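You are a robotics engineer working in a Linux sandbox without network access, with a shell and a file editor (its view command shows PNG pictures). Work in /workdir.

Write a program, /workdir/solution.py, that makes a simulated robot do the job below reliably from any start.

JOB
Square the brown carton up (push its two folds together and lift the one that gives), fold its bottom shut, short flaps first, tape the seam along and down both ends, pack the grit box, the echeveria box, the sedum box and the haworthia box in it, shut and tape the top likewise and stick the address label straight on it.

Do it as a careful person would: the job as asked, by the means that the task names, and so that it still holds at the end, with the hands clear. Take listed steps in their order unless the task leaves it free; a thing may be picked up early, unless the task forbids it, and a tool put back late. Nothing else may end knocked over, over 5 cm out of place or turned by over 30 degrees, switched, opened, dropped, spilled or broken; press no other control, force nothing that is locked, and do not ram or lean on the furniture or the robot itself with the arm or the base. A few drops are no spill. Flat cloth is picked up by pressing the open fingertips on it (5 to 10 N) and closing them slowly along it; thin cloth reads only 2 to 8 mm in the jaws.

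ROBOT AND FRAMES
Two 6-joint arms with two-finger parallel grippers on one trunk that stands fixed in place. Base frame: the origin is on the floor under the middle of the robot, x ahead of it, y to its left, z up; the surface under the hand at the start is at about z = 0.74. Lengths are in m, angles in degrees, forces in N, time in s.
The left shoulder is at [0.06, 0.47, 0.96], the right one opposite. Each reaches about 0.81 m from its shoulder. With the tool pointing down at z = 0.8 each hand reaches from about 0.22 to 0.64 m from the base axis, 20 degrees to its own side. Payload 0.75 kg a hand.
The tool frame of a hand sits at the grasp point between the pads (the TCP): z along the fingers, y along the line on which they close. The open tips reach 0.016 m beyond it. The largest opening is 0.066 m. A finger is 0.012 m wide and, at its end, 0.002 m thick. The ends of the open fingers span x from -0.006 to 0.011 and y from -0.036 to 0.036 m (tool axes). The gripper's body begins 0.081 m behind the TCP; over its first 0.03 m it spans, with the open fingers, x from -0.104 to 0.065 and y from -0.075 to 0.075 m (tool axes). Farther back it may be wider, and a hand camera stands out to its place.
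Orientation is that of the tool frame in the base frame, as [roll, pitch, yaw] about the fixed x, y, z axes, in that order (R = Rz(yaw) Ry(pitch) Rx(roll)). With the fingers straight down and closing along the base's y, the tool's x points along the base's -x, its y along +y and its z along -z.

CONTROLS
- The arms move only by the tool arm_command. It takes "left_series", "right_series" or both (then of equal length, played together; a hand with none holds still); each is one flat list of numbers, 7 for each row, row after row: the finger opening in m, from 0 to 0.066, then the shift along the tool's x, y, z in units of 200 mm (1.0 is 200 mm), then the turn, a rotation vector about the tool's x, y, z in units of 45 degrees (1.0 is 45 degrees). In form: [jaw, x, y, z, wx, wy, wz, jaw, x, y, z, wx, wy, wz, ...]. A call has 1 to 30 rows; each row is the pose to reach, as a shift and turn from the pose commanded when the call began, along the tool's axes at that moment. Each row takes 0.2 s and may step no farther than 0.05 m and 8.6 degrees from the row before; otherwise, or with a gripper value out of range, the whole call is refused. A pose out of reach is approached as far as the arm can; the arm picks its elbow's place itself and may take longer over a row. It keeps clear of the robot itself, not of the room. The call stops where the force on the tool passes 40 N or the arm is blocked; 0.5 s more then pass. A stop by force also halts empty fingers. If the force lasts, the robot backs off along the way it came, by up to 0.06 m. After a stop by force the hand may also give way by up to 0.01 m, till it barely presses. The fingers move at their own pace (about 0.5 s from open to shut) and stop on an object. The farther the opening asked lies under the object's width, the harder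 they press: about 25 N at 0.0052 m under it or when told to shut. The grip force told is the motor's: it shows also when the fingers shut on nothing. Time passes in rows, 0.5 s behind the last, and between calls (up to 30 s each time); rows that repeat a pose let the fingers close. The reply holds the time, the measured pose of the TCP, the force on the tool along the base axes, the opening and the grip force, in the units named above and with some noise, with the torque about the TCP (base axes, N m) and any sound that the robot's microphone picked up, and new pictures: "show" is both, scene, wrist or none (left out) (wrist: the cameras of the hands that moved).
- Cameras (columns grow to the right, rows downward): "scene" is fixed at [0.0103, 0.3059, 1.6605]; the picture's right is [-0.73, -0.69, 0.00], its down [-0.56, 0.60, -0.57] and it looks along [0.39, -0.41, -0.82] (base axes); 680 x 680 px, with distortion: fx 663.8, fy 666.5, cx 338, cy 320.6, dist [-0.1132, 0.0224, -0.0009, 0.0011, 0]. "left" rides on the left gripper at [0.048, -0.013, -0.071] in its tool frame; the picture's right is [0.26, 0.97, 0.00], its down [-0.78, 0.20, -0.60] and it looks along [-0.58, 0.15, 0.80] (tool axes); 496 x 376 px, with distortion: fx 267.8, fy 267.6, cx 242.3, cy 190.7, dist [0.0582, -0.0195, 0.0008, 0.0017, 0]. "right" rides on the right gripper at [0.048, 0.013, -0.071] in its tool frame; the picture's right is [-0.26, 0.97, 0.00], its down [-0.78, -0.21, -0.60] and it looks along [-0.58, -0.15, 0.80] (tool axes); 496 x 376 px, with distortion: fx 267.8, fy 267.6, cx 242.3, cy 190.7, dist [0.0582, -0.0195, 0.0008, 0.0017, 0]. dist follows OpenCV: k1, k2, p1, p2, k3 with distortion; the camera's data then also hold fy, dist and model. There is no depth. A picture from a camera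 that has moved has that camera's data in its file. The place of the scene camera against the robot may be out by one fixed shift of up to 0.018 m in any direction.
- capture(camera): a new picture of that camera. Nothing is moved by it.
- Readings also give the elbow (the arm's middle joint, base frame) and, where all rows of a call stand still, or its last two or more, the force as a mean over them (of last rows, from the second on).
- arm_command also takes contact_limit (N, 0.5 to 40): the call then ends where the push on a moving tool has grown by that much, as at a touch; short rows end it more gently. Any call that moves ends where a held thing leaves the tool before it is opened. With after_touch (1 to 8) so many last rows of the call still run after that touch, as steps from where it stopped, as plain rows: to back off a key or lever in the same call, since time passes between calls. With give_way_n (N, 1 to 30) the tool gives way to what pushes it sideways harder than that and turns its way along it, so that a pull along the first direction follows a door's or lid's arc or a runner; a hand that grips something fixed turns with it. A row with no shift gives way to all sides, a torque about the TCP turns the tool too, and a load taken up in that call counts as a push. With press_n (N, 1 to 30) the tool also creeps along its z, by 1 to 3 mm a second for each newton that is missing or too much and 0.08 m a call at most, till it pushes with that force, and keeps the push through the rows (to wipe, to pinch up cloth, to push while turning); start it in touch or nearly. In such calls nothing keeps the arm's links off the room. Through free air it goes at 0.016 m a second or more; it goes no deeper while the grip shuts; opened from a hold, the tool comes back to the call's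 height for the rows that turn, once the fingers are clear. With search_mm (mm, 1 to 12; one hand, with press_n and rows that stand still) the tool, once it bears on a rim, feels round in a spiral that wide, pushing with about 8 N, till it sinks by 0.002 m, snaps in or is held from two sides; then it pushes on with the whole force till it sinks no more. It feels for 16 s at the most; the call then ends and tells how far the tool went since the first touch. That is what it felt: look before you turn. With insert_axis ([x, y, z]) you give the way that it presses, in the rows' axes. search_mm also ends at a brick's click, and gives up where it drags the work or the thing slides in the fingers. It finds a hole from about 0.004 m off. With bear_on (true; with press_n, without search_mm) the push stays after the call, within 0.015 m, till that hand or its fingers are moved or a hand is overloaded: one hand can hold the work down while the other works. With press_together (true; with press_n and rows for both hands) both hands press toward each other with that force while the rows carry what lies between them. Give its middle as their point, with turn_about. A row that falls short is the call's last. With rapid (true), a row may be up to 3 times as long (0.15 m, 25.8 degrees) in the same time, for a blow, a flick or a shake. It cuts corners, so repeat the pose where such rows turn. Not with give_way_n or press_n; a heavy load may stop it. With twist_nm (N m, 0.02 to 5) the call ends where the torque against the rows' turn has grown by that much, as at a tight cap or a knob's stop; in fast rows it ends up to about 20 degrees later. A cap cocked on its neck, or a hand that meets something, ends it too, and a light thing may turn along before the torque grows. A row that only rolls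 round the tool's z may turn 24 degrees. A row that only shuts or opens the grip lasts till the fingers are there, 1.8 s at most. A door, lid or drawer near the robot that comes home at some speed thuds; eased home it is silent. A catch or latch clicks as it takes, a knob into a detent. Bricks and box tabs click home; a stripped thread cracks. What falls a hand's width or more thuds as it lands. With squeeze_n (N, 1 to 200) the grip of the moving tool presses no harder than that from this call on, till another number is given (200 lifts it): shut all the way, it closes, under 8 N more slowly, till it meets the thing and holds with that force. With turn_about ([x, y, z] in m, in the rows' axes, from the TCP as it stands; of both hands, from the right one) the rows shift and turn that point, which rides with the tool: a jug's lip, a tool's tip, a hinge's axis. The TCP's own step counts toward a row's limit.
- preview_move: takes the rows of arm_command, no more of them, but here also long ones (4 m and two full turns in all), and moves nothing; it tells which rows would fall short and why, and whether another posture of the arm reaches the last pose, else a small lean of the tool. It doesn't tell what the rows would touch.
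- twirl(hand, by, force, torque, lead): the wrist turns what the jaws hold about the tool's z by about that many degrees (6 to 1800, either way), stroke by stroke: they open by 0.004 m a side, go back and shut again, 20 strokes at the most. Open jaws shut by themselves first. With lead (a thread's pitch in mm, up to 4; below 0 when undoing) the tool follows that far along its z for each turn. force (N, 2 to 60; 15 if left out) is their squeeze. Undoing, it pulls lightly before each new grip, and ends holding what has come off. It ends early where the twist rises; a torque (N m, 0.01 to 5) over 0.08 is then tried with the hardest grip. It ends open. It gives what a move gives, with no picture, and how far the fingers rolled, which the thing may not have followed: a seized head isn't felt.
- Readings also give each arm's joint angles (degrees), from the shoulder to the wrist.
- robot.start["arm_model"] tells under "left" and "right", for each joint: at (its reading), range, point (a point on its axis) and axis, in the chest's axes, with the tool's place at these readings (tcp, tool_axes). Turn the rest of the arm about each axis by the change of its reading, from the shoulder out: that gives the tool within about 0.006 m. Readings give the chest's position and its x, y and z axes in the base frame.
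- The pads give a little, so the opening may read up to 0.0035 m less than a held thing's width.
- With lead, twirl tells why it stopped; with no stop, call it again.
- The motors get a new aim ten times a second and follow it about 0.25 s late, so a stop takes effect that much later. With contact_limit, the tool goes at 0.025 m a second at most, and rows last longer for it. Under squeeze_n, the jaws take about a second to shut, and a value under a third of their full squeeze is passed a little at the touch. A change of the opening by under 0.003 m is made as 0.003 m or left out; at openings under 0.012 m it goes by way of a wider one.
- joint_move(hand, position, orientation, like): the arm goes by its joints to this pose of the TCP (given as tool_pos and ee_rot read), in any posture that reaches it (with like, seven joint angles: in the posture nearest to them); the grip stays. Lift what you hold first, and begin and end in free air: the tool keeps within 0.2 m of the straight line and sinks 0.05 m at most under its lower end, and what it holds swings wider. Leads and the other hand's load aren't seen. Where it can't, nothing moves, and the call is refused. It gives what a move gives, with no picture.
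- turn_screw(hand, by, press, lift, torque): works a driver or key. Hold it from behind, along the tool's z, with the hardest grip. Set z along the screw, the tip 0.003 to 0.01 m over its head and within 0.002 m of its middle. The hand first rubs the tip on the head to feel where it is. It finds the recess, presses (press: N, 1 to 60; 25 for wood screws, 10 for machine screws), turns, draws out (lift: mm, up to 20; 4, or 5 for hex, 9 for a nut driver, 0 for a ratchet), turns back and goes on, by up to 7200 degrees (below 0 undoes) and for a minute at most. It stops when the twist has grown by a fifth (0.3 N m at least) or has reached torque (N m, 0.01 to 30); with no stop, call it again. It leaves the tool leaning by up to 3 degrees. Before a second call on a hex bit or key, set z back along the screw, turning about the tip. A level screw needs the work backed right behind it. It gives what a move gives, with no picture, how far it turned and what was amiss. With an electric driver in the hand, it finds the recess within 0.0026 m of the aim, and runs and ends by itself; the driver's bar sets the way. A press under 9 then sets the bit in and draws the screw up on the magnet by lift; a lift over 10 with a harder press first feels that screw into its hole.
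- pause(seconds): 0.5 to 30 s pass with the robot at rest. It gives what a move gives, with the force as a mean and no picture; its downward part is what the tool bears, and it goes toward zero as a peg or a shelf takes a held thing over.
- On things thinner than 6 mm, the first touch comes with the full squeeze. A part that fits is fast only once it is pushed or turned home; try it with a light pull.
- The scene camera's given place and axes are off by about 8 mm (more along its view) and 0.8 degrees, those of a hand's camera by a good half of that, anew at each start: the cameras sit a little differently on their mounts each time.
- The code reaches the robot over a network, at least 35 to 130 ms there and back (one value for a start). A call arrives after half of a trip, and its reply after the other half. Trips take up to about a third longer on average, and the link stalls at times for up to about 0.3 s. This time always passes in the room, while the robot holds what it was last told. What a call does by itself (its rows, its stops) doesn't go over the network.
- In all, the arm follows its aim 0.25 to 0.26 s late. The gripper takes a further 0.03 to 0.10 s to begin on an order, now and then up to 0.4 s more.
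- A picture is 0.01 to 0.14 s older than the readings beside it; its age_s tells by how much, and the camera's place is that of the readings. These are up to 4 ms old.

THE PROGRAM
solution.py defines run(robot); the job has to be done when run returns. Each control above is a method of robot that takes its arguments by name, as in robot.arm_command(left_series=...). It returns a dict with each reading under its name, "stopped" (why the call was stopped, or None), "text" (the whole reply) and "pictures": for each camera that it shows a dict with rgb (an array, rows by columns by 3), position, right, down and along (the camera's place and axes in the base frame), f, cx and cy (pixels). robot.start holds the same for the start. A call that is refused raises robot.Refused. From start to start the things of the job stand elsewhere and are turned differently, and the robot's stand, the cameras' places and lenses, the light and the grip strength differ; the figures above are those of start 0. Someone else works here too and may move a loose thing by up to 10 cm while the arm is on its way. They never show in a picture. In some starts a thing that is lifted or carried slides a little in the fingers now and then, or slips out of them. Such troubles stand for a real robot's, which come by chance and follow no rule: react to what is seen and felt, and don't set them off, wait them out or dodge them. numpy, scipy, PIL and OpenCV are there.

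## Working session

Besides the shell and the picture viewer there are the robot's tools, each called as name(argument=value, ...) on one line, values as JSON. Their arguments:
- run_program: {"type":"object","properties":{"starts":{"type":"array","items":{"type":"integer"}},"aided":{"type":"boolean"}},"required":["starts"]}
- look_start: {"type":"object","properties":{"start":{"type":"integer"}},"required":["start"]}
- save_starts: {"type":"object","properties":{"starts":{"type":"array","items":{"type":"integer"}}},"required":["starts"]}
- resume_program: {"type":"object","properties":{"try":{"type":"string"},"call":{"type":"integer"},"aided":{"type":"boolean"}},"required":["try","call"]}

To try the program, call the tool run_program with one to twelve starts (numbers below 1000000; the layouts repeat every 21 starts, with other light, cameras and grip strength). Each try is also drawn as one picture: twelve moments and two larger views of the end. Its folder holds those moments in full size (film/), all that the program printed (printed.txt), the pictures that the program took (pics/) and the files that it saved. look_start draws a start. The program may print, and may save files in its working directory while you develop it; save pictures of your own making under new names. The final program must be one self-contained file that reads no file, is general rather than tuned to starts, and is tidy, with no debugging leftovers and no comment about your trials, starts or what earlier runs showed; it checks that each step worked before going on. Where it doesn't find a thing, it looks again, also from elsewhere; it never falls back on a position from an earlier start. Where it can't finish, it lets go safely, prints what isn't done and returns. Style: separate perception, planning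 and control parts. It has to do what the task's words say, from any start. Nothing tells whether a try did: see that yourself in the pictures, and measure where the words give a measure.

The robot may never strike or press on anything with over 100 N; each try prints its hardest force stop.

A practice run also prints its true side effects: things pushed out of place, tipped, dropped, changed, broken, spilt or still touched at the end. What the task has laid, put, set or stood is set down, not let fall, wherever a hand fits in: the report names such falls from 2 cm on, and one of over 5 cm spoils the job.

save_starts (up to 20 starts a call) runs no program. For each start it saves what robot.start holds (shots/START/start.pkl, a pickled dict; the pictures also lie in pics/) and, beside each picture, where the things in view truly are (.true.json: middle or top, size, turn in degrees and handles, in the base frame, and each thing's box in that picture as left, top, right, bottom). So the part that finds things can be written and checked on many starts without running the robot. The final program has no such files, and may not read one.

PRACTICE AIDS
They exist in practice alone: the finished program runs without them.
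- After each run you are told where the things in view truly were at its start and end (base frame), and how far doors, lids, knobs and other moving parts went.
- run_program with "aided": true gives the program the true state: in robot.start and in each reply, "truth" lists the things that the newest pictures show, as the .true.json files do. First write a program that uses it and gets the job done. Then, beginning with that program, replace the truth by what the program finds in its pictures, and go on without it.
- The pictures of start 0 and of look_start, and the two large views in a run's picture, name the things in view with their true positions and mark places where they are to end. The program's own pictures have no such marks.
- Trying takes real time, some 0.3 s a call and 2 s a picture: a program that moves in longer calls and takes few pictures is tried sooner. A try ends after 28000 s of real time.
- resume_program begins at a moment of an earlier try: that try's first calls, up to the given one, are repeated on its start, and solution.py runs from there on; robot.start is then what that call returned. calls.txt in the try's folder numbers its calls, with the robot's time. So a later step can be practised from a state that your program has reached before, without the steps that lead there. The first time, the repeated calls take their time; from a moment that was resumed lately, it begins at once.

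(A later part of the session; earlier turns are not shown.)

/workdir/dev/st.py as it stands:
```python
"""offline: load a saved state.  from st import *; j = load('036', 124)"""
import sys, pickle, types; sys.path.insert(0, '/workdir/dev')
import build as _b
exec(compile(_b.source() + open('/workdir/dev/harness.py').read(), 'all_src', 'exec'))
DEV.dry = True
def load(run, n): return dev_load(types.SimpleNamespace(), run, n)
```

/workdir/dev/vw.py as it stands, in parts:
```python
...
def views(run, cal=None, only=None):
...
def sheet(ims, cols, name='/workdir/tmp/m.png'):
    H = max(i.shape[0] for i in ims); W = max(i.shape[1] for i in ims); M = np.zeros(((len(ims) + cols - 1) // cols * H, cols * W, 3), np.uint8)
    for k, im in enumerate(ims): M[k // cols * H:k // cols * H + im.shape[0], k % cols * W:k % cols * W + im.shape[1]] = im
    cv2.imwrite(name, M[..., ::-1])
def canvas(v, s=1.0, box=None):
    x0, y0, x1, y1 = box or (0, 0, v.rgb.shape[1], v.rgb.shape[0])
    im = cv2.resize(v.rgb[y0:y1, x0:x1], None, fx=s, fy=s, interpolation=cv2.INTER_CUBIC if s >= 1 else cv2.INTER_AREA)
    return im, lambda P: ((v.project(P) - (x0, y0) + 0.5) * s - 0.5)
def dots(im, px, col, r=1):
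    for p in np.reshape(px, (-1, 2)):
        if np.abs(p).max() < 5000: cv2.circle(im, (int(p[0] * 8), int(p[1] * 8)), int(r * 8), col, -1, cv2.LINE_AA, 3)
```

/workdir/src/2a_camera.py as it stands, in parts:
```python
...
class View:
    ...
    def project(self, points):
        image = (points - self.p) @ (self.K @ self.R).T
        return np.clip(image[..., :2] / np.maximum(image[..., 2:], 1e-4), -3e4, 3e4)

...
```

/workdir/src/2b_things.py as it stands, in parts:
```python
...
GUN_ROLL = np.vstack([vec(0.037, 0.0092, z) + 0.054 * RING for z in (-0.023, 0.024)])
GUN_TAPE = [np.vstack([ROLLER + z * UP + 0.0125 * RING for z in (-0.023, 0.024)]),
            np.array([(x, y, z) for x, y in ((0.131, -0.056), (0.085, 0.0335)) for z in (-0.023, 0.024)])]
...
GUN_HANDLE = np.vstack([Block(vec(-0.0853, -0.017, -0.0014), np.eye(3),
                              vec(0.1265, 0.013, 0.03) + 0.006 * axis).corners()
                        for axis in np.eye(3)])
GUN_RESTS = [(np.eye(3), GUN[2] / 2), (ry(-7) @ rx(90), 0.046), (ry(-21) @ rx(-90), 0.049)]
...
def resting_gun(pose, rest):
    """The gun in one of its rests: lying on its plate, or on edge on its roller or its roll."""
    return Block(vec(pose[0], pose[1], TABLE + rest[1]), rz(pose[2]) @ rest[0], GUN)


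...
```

```bash
cd /workdir && cat > tmp/gv.py <<'E'
from vw import *
V = views('089_start5', only=lambda m: 212 < m['n'] < 302 and not m['quick'] or m['n'] < 153 and m['n'] > 100)
V = [v for v in V if v.meta['n'] > 212]
g = resting_gun((0.36, -0.565, -66), GUN_RESTS[2]); ims = []
for v in V:
    if v.meta['n'] in (215, 216, 224, 227, 252, 255):
        c = np.clip(v.project(g.centre).astype(int), (110, 85), (v.rgb.shape[1] - 110, v.rgb.shape[0] - 85)); im, P = canvas(v, 2.4, (c[0] - 110, c[1] - 85, c[0] + 110, c[1] + 85))
        for part, col in ((GUN_ROLL, (0, 255, 255)), (GUN_HANDLE, (255, 255, 255)), (GUN_TAPE[0], (0, 0, 255))): dots(im, P(g.centre + part @ g.R.T), col, 0.8)
        ims.append(im)
sheet(ims, 3)
E
./py tmp/gv.py
```

```text
(no output)
```

View /workdir/tmp/m.png

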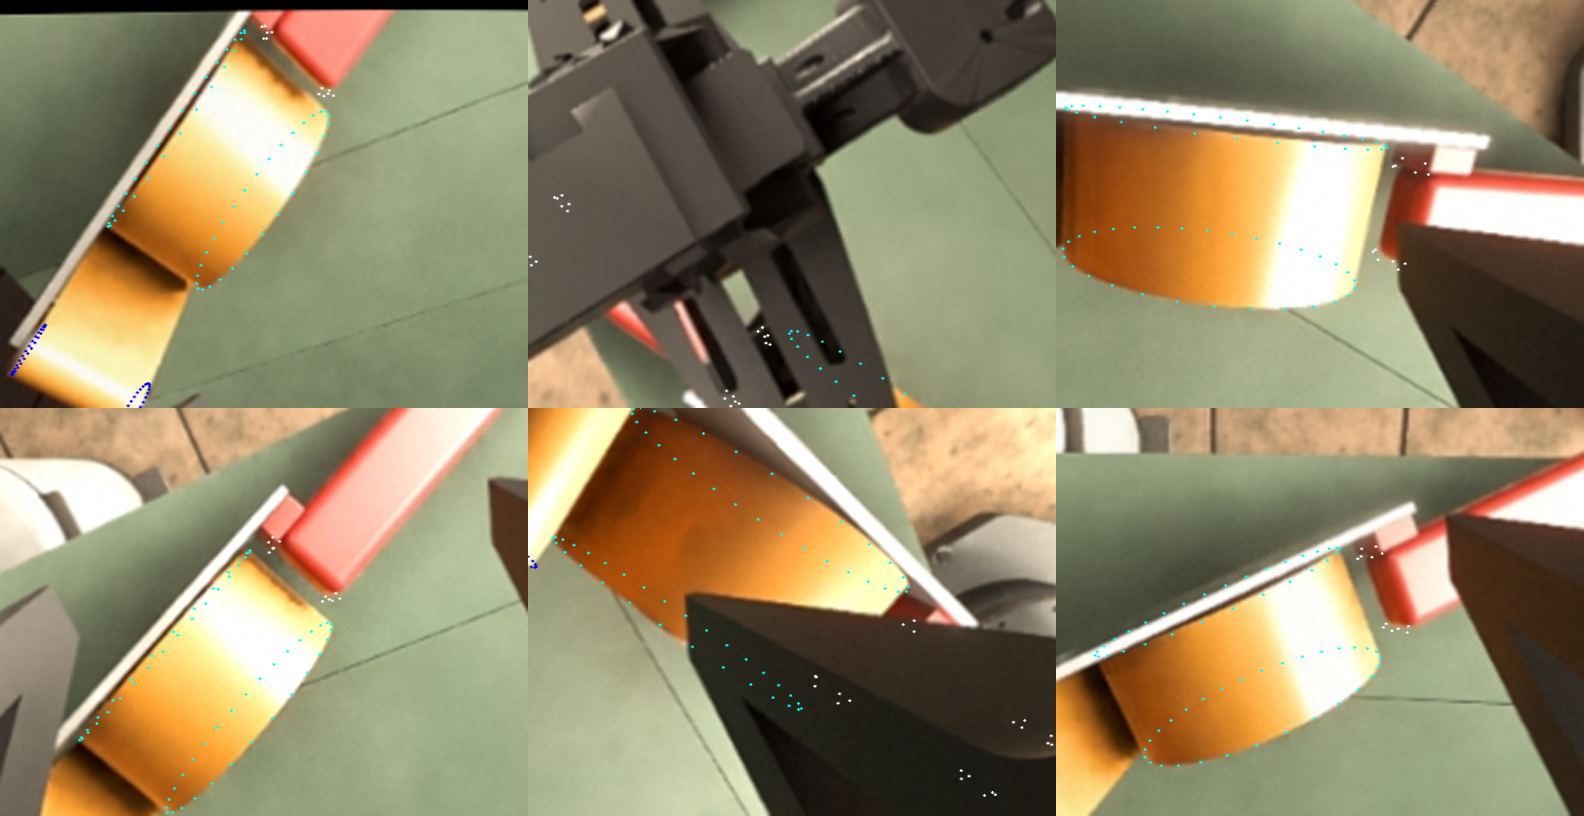

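```bash
cd /workdir && sed -n 1,58p src/2c_matching.py; grep -n "class View" -A32 src/2a_camera.py | head -60; grep -n "MOUNT\|def place" -A1 src/2a_camera.py | head -20; cat runs/085_start96/pics/509_right.json | tr -d ' \n' | cut -c1-500
```

```text
# ----------------------------------------------------------------------------
# Perception: matching shapes to pictures
# ----------------------------------------------------------------------------

# A colour is a stretch in the plane of View.colours, from its pale to its deep end, and a width.
COLOURS = {"table": ((-0.06, -0.13), (-0.11, -0.27), 0.06),
           "card": ((0.06, -0.27), (0.34, -0.5), 0.08),
           "bleached": ((0.0, 0.0), (0.04, -0.3), 0.06),
           "white": ((0.0, 0.0), (0.05, -0.12), 0.05),
           "green": ((-0.17, -0.38), (-0.32, -0.64), 0.06),
           "yellow": ((0.01, -0.4), (0.17, -1.2), 0.085),
           "pink": ((0.13, 0.02), (0.5, -0.03), 0.08),
           "red": ((0.65, -0.08), (1.3, -0.25), 0.22),
           "orange": ((0.33, -0.62), (0.6, -1.05), 0.14)}


def closeness(tints, colour):
    pale, deep, width = COLOURS[colour]
    along = np.float32(deep) - np.float32(pale)
    off = tints - np.float32(pale)
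    off -= np.clip(off @ along / (along @ along), 0, 1)[..., None] * along
    return 1 / (1 + ((off ** 2).sum(-1) / width ** 2) ** 2)


def likeness(view, colour):
    """How well each pixel has the colour, from 0 to 1; NaN where it is hidden.
    Where the light is too much for the camera, a channel may read short and the cast is lost."""
    if colour not in view.maps:
        tints, full = view.colours[..., :2], view.rgb > 249
        image, burnt = closeness(tints, colour), full.any(-1)
        uncast = closeness(tints[burnt] + np.float32(view.cast), colour)
        if colour == "bleached":
            image *= 0
            image[burnt] = uncast * full[burnt][:, 0]
        elif colour == "white":
            image[burnt] = np.maximum(image[burnt], uncast)
            brightness = view.colours[..., 2]
            table = np.median(np.r_[brightness[likeness(view, "table") > 0.5], 5])
            image *= np.clip((brightness - min(table, 5.25)) / 0.2, 0, 1)
        else:
            burnt &= ~full.all(-1)
            red, green, blue = np.float32(full[burnt]).T
            lost = np.c_[red, blue] - (green * (1 - 0.7 * red))[:, None]
            image[burnt] = np.max([trust * closeness(tints[burnt] + short * lost, colour) for short, trust
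                                   in ((0, 1), (0.08, 1), (0.17, 0.9), (0.27, 0.8), (0.38, 0.65))], 0)
            if colour == "table":
                image *= ~full[..., 0]
        view.maps[colour] = image
    return view.maps[colour]


def placed(poses, points):
    """The points of a shape for each pose of x, y and yaw on the table."""
    poses = np.reshape(poses, (-1, 1, 3))
    flat = (poses[..., 0] + 1j * poses[..., 1]
            + np.exp(1j * np.radians(poses[..., 2])) * (points[:, 0] + 1j * points[:, 1]))
    return np.stack([flat.real, flat.imag, np.broadcast_to(TABLE + points[:, 2], flat.shape)], -1)

8:class View:
9-    """One undistorted picture; `p` and `R` hold its calibrated place, `free` its usable pixels."""
10-
11-    def __init__(self, name, picture, joints=None):
12-        self.name, self.joints = name, joints
13-        u, _, vt = np.linalg.svd(np.array([picture[k] for k in ("right", "down", "along")], float))
14-        self.told = np.array(picture["position"], float), u @ vt
15-        self.p, self.R = self.told
16-        self.K = np.array([[picture["f"], 0, picture["cx"]],
17-                           [0, picture.get("fy", picture["f"]), picture["cy"]], [0, 0, 1.0]])
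18-        rgb, lens = np.asarray(picture["rgb"]), np.array(picture.get("dist", [0] * 5), float)
19-        self.rgb = cv2.undistort(rgb, self.K, lens)
20-        filled = cv2.undistort(np.full(rgb.shape[:2], 255, np.uint8), self.K, lens)
21-        self.free = cv2.erode(filled, np.ones((5, 5)), borderValue=0) == 255
22-        self.cast, self.maps = np.zeros(2), {}
23-
24-    def project(self, points):
25-        image = (points - self.p) @ (self.K @ self.R).T
26-        return np.clip(image[..., :2] / np.maximum(image[..., 2:], 1e-4), -3e4, 3e4)
27-
28-    def bearings(self, pixels):
29-        """Unit rays in the camera's axes."""
30-        return unit(np.c_[pixels, np.ones(len(pixels))] @ np.linalg.inv(self.K).T)
31-
32-    def sample(self, image, points):
33-        """The image's values where the points show; NaN where they are hidden or outside."""
34-        pixels = self.project(points).astype(np.float32).reshape(-1, 2)
35-        rows = np.resize(pixels, (len(pixels) // 4096 + 1, min(len(pixels), 4096), 2))
36-        values = cv2.remap(image, rows, None, cv2.INTER_LINEAR, borderValue=(math.nan,) * 4)
37-        return values.reshape(-1, *image.shape[2:])[:len(pixels)].reshape(
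38-            points.shape[:-1] + image.shape[2:])
39-
40-    def without(self, hidden):
83:    def place(self, view):
84-        """Give the view its true place and cast; returns how the place varies with the unknowns."""
{"position":[0.361,-0.525,1.1081],"right":[0.4156,0.9094,-0.0153],"down":[0.6088,-0.2656,0.7476],"along":[0.6759,-0.32,-0.664],"f":267.8,"cx":242.3,"cy":190.7,"fy":267.6,"dist":[0.0582,-0.0195,0.0008,0.0017,0],"model":"radial","age_s":0.021}
```

```bash
cd /workdir && sed -n 40,82p src/2a_camera.py | grep -v '^$' | head -50; sed -n 83,110p src/2a_camera.py
```

```text
    def without(self, hidden):
        """A copy in which these pixels count as hidden."""
        view = copy.copy(self)
        view.free, view.maps = self.free & ~hidden, {}
        view.colours = np.where(view.free[..., None], self.colours, np.float32("nan"))
        return view
    def tinted(self, cast):
        """A copy with this further cast taken out."""
        view = copy.copy(self)
        view.colours, view.maps = self.colours - np.float32([*cast, 0]), {}
        return view
    def tints(self):
        """The logarithms of red to green, of blue to green, and of the brightness."""
        red, green, blue = cv2.split(cv2.log(cv2.GaussianBlur(np.float32(self.rgb), (0, 0), 0.8) + 12))
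        tints = cv2.merge([red - green, blue - green, (red + green + blue) / 3])
        tints[~self.free] = math.nan
        return tints
    @cached_property
    def colours(self):
        return self.tints() - np.float32([*self.cast, 0])
class Calibration:
    """The offsets of the joint readings and of the cameras' mounts, and the cameras' casts.
    The offsets are found by a bundle adjustment over features that several pictures share.
    """
    SLOTS = {"left": slice(6, 12), "right": slice(18, 24), "scene": slice(24, 30)}
    JOINTS = {"left": slice(0, 6), "right": slice(12, 18)}
    SPREAD = np.r_[np.tile([1.0, 0.3, 0.3, 3, 3, 3, 0.004, 0.004, 0.004, 0.25, 0.25, 0.25], 2),
                   [0.012] * 3, [0.8] * 3]
    def __init__(self):
        self.x = np.zeros(30)
        self.covariance = np.diag(self.SPREAD ** 2)
        self.casts = dict.fromkeys(self.SLOTS, np.zeros(2))
    def offsets(self, hand):
        return self.x[self.JOINTS[hand]]
    def place(self, view):
        """Give the view its true place and cast; returns how the place varies with the unknowns."""
        view.cast = self.casts[view.name]
        p, R = view.told
        axes = np.eye(3)
        slope = np.zeros((6, 30))
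        if view.name != "scene":
            q = view.joints + self.offsets(view.name)
            tcp_told, axes_told = forward(view.name, view.joints)[:2]
            tcp, axes = forward(view.name, q)[:2]
            change = axes @ axes_told.T
            p, R = tcp + change @ (p - tcp_told), R @ change.T
            directions, points = joint_axes(view.name, q)
            slope[:, self.JOINTS[view.name]] = np.radians(
                np.c_[np.cross(directions, p - points), directions].T)
        mount = self.x[self.SLOTS[view.name]]
        view.p, view.R = p + axes @ mount[:3], R @ turned(axes @ mount[3:]).T
        slope[:, self.SLOTS[view.name]] = np.kron(np.diag([1, math.radians(1)]), axes)
        return slope

    def balance(self, views):
        """Find each camera's colour cast from how the table looks in it."""
        spots = grid_points(np.arange(0.35, 0.7, 0.01), np.arange(-0.6, 0.36, 0.01), [TABLE])
        for name in self.casts:
            casts = np.vstack([view.sample(view.tints(), spots) for view in views if view.name == name])
            casts = casts[casts[:, 2] > 3.6, :2] - TABLE_COLOUR
            for reach in (0.2, 0.12, 0.07):
                near = casts[np.linalg.norm(casts - self.casts[name], axis=1) < reach]
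```

```bash
cd /workdir; ls; wc -l src/*
```

```text
dev
go
lg
old
pics
py
runs
shots
solution.py
src
start0
tmp
    26 src/0_head.py
   195 src/1_geometry.py
   224 src/2a_camera.py
   110 src/2b_things.py
   165 src/2c_matching.py
   284 src/2d_finding.py
   222 src/3a_body.py
   482 src/3b_plans.py
   151 src/3c_boxes.py
   300 src/4_control.py
   800 src/5_job.py
  2959 total
```

```bash
cd /workdir; cat src/2d_finding.py
```

```text
# ----------------------------------------------------------------------------
# Perception: finding the things
#
# Each finder returns the thing and its sureness, which is over 1 where it truly shows.
# ----------------------------------------------------------------------------

def find_table(views):
    """The table, by its near, left and right edges."""
    def edge(steps, points):
        shown = seen_mean(view.sample(likeness(view, "table"), points) for view in views)
        return steps[np.argmax(np.cumsum(np.percentile(shown, 70, axis=1) - 0.35))]

    xs, ys = np.arange(0.4, 0.15, -0.005), np.arange(0.2, 0.9, 0.005)
    near = edge(xs, grid_points(xs, np.linspace(-0.6, 0.3, 60), [TABLE]).reshape(len(xs), -1, 3))
    left, right = (side * edge(ys, grid_points(side * ys, np.linspace(0.36, 0.66, 30), [TABLE])
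                               [:, [1, 0, 2]].reshape(len(ys), -1, 3)) for side in (1, -1))
    return Block(vec(near + 0.35, (left + right) / 2, TABLE - 0.5), np.eye(3),
                 vec(0.7, left - right, 1))


def fit_top(views, size, poses, weights=1.0):
    """The pose near one of these at which a block's top face shows best, and its contrast."""
    pose = poses[np.argmax(edge_contrast(views, size, poses, 0.005) * weights)]
    for reach in (0.003, 0.0015):
        pose = climb(lambda pose: edge_contrast(views, size, pose, reach)[0], pose,
                     (reach, reach, 1000 * reach), 2)
    return pose, edge_contrast(views, size, pose, 0.003, 0.2)[0]


def find_box(views, poses, colour, size):
    """Glare may bleach a box, so white counts a little for every colour."""
    inside = Block(size[2] * 0.55 * UP, np.eye(3), size * vec(0.75, 0.6, 0.6)).lattice(0.03)
    body = Block(size[2] / 2 * UP, np.eye(3), size - 0.006).lattice(0.03)

    def fit(poses, shares):
        near = facing(views, standing_at(poses[0], size).centre)
        solid = 1 - colour_share(near, "table", poses, body)
        pose, contrast = fit_top(near, size, poses, (shares + 0.5) * solid ** 2)
        shown = {c: colour_share(near, c, pose, body)[0] for c in BOX_COLOURS.values()}
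        rival = max(shown[c] for c in shown if c not in (colour, "white"))
        lead = (0.14 if colour == "white" else shown[colour]) - rival
        return standing_at(pose, size), contrast / 0.39 * np.clip(1 + 4 * lead, 0.3, 1.15), lead

    shares = colour_share(views, colour, poses, inside) + colour_share(views, "white", poses, inside) / 4
    return max((fit(*peak) for peak in peaks(poses, shares, 4)),
               key=lambda found: min(found[1], 1.3) + found[2])[:2]


def find_label(views, poses, height):
    """The white label at this height; on its dark feeder, its y points away from its free end."""
    white = grid_points((-0.027, 0.027), (-0.044, -0.01, 0.025), [height])
    dark = grid_points((-0.048, 0.048), (0, 0.035, 0.07), [height])
    shares = colour_share(views, "white", poses, white) - sum(
        colour_share(views, colour, poses, dark) for colour in ("white", "table"))
    poses, shares = leading(poses, shares, 1500)
    views = facing(views, vec(*poses[0][:2], TABLE + height))
    pose, contrast = fit_top(views, vec(*LABEL[:2], height), poses, np.maximum(shares, 0) + 0.1)
    return Block(vec(*pose[:2], TABLE + height), rz(pose[2]), LABEL), contrast / 0.38


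class CardCover:
    """How well a set of blocks covers the card, bare, taped or bleached, that some views show.
    Pixels count most where only the bare table could be behind the card."""

    def __init__(self, views, table, others):
        self.views, self.bare, self.weights, self.evidence = views, [], [], []
        top = table.corners()[table.corners()[:, 2] > table.centre[2]]
        for view in views:
            bare = silhouette(view, [top]) > silhouette(view, [block.corners() for block in others])
            card = np.maximum(likeness(view, "card"), 0.55 * np.maximum(
                likeness(view, "orange"), likeness(view, "bleached")))
            self.bare.append(bare & view.free)
            self.weights.append(np.float32(np.where(bare, 1, 0.35) * view.free))
            self.evidence.append(self.weights[-1] * np.nan_to_num(
                1.3 * card - 0.7 * likeness(view, "table") - np.where(bare, 0.3, 0.45)).astype(np.float32))

    def masks(self, blocks):
        solids = [block.corners() for block in blocks]
        return [silhouette(view, solids) for view in self.views]

    def score(self, blocks):
        return sum(map(total, self.evidence, self.masks(blocks)))

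    def sureness(self, blocks):
        return self.score(blocks) / (0.45 * sum(map(total, self.weights, self.masks(blocks))) + 1000)

    def upright_share(self, carton, side):
        """How much plain card shows before the table where a folded flap would be if it stood up."""
        upright, folded = (self.masks(c.plates()) for c in (carton.with_flaps({side: 5}), carton))
        shown = np.concatenate([likeness(view, "card")[(a > b) & bare]
                                for view, a, b, bare in zip(self.views, upright, folded, self.bare)])
        return shown.sum() / (len(shown) + 100)


def find_flat(views, poses, cover_of):
    inside = grid_points(np.linspace(-0.17, 0.17, 5), np.linspace(-0.11, 0.11, 4), [FLAT[2]])
    starts = leading(poses, colour_share(views, "card", poses, inside), 20)[0]
    cover = cover_of(facing(views, vec(*starts[0][:2], TABLE)))
    x, y, yaw = best_of(lambda pose: cover.score([standing_at(pose, FLAT)]), starts, (0.008, 0.008, 3))
    flat = standing_at((x, y, wrap(yaw + 80, 180) - 80), FLAT)
    return flat, cover.sureness([flat])


def find_carton(cover, carton, rigid=False):
    """The opened carton, within a hand's width of where it is thought to be.
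    Its flaps are taken to stand as they are thought to, unless the views speak against it."""
    def shaped(values):
        return replace(carton, pose=values[:3], skew=values[3],
                       flaps=tuple(np.clip(values[4:], carton.least, 90)))

    def score(values):
        return cover.score(shaped(values).plates()) - 6 * np.abs(values[4:] - carton.flaps).sum()

    views, shape = cover.views, np.r_[carton.skew, carton.flaps]
    centred = replace(carton, pose=np.zeros(3)).plates()
    inside = np.vstack([plate.lattice(0.12) for plate in centred]) * vec(0.9, 0.9, 1) - TABLE * UP
    poses = poses_round(carton.pose, 0.12, 0.015, carton.pose[2] + np.arange(-30, 31, 10))
    poses = [carton.pose, *leading(poses, colour_share(views, "card", poses, inside), 20)[0]]
    values = np.r_[best_of(lambda pose: score(np.r_[pose, shape]), poses, (0.006, 0.006, 3)), shape]
    if not rigid:
        for k in range(4, 8):
            values = max((np.r_[values[:k], angle, values[k + 1:]]
                          for angle in (values[k], *range(-60, 91, 15))), key=score)
        values = climb(score, values, (0.006, 0.006, 3, 4, 8, 8, 8, 8))
    return shaped(values), cover.sureness(shaped(values).plates())


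def tape_share(views, rim, end=0, depths=(0.024, 0.032, 0.04, 0.046)):
    """The share of the seam, or of these depths on an end wall, where some view shows
    both edges of the tape. None if too little of it shows, or it is too bright to tell."""
    across = np.linspace(-0.04, 0.04, 21)
    spots = (grid_points([end * (LENGTH + CARD) / 2], across, -vec(*depths)) if end else
             grid_points(np.linspace(-0.095, 0.095, 12), across, [CARD]))
    spots = rim.centre + spots[np.argsort(spots[:, 1], kind="stable")].reshape(21, -1, 3) @ rim.R.T
    edges, plain = np.full(spots.shape[1], math.nan), 0.075
    for view in views:
        if unit(view.p - spots[10, 0]) @ rim.way(end, 0, not end) > 0.2:
            colours = view.sample(view.colours, spots)
            steps = np.sqrt((colours[2:] - colours[:-2]) ** 2 @ vec(1, 1, 0.6))
            edge = np.fmin(steps[:7].max(0), steps[-7:].max(0))
            burnt = view.sample(np.float32(view.rgb[..., 1]), spots[[0, -1]]).max(0) > 245
            edges = np.fmax(edges, np.where(burnt & (edge < plain), math.nan, edge))
    shown = edges[np.isfinite(edges)]
    return float(np.mean(shown >= plain)) if 2 * len(shown) >= len(edges) else None


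def box_share(view, name, rim):
    """How much of a box's top shows in its colour inside the carton, whose card warms the light."""
    top = grid_points(np.linspace(-0.03, 0.03, 7), np.linspace(-0.016, 0.016, 5),
                      [CARD + BOX_SIZES[name][2]])
    poses = [(*rim.at(x, y, 0)[:2], rim.yaw + turn) for x, y, turn
             in grid_points(np.linspace(-0.06, 0.06, 9), np.linspace(-0.045, 0.045, 7), (0, 90))]
    shown = np.maximum(*(likeness(lit, BOX_COLOURS[name]) for lit in (view, view.tinted((0.06, -0.01)))))
    return np.nan_to_num(view.sample(shown, placed(poses, top))).mean(-1).max()


def fit_gun(views, model, starts, steps, glare=False):
    """The gun of the model whose red and orange parts best cover such pixels.
    With `glare`, a yellow that is too bright for the camera counts as orange."""
    def orange(view):
        burnt = (view.rgb[..., 0] > 245) & (view.colours[..., 1] + view.cast[1] < -0.12)
        return np.maximum(likeness(view, "orange"), burnt & glare)

    evidence = [[np.nan_to_num(image - 0.4) for image in (likeness(view, "red"), orange(view))]
                for view in views]

    def masks(gun, view):
        hub, handle, *tape = (gun.centre + part @ gun.R.T
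                              for part in (GUN_HUB, GUN_HANDLE, GUN_ROLL, *GUN_TAPE))
        red = silhouette(view, [handle, hub] if (view.p - hub[0]) @ gun.R[:, 2] > 0 else [handle])
        return red, cv2.subtract(silhouette(view, tape), red)

    def score(values):
        return sum(sum(map(total, images, masks(model(values), view)))
                   for images, view in zip(evidence, views))

    values = best_of(score, starts, steps)
    area = sum(np.count_nonzero(sum(masks(model(values), view)) & view.free) for view in views)
    return model(values), score(values) / (0.25 * area + 200)


def find_gun(views, poses):
    """The gun is taken to lie flat, unless it shows clearly better on edge."""
    red = np.vstack([grid_points(np.linspace(-0.145, -0.045, 5), [-0.017], [0.011]),
                     GUN_HUB.mean(0) + 0.026 * RING[::6]])

    def fit(rest):
        start = poses[np.argmax(colour_share(views, "red", poses, red @ rest[0].T + rest[1] * UP))]
        return fit_gun(facing(views, vec(*start[:2], TABLE + GUN[2]), 4),
                       partial(resting_gun, rest=rest), [start], (0.006, 0.006, 4))

    flat = fit(GUN_RESTS[0])
    if flat[1] > 1.7:
        return flat
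    return max(flat, *map(fit, GUN_RESTS[1:]), key=lambda found: found[1] + 0.3 * lies_flat(found[0]))


def find_held_gun(views, tool, held):
    """The gun in the tool's axes; between flat fingers it can only shift, and droop.
    Since it is known to be there, a third of the usual likeness will do."""
    def model(values):
        R = held.R @ ry(values[3])
        shift = np.clip(values[:3], (-0.04, -0.005, -0.05), (0.04, 0.005, 0.05))
        centre = held.at(*shift) + (held.R - R) @ vec(0.07, 0, 0)
        return Block(tool.p + tool.R @ centre, tool.R @ R, GUN)

    starts = [vec(0, 0, -0.116 * sin(droop), droop) for droop in range(-15, 16, 5)]
    gun, sureness = fit_gun(views, model, starts, (0.004, 0.003, 0.004, 3), glare=True)
    return Block((gun.centre - tool.p) @ tool.R, tool.R.T @ gun.R, GUN), 3 * sureness


class Scene:
    """What is known of the table and of the things on it."""
    GRIDS = {"flat": (0.015, 180, 7.5), "gun": (0.012, 360, 7.5), "label": (0.008, 360, 10)}

    def __init__(self):
        self.table = None
        self.things = {}
        self.carton = None

    def blocks(self, *without):
        blocks = [block for name, block in self.things.items() if name not in without]
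        if "label" in self.things and "feeder" not in without:
            blocks.append(feeder_of(self.things["label"]))
        if self.carton and "carton" not in without:
            blocks += self.carton.plates()
        return blocks

    def cover(self, views):
        return CardCover(views, self.table, BACKDROP + self.blocks("flat", "carton"))

    def search(self, name, views, poses):
        if name == "flat":
            return find_flat(views, poses, self.cover)
        if name == "gun":
            return find_gun(views, poses)
        if name == "label":
            return find_label(views, poses, FEEDER[2])
        size = self.things[name].size if name in self.things else BOX_SIZES[name]
        return find_box(views, poses, BOX_COLOURS[name], size)

    def locate(self, name, views, reach=None):
        """Search the free table for a thing, or only so far round its last place."""
        step, period, turn = self.GRIDS.get(name, (0.008, 180, 15))
        centre = self.things[name].centre if reach else vec(0.5, -0.15)
        places = poses_round(centre, reach or 0.68, step, [TABLE - 0.1])
        places = places[(self.table.distance(places) < 0) & (places[:, 0] < 0.72)]
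        for block in self.blocks(name, "feeder" if name == "label" else name):
            places = places[block.distance(places * vec(1, 1, 0) + block.centre[2] * UP) > 0.012]
        yaws = np.arange(0, period, turn)
        poses = np.c_[np.repeat(places[:, :2], len(yaws), 0), np.tile(yaws, len(places))]
        return self.search(name, views, poses) if len(poses) else (None, 0)

    def find(self, name, views, reach=None):
        block, sureness = self.locate(name, views, reach)
        if sureness > 1:
            self.things[name] = block
        return sureness > 1

    def refit(self, name, views):
        """The thing close to its known place, and its sureness."""
        known = self.things[name]
        return self.search(name, views, poses_round(known.centre, 0.012, 0.004,
                                                    known.yaw + np.arange(-12, 13, 6)))

    def uncluttered(self, views):
        """The views without the carton, which may hide other things."""
        solids = [plate.corners() for plate in self.carton.plates()] if self.carton else []
        return [view.without(silhouette(view, solids) > 0) for view in views]

    def update(self, views):
        """Follow small shifts; returns the names of the things that seem to have gone farther."""
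        views, gone = self.uncluttered(views), []
        for name, known in self.things.items():
            shown = sum(np.isfinite(view.sample(view.colours, known.corners())[:, 0]) for view in views)
            if shown.min() > 0 and name != "flat":
                block, sureness = self.refit(name, views)
                if sureness < 1.1:
                    block, sureness = self.locate(name, views, 0.13)
                    if sureness > 1 and norm(block.centre - known.centre) > 0.012:
                        gone.append(name)
                elif not is_near(pose_of(block), pose_of(known), 0.005, 5):
                    self.things[name] = block
        return gone
```

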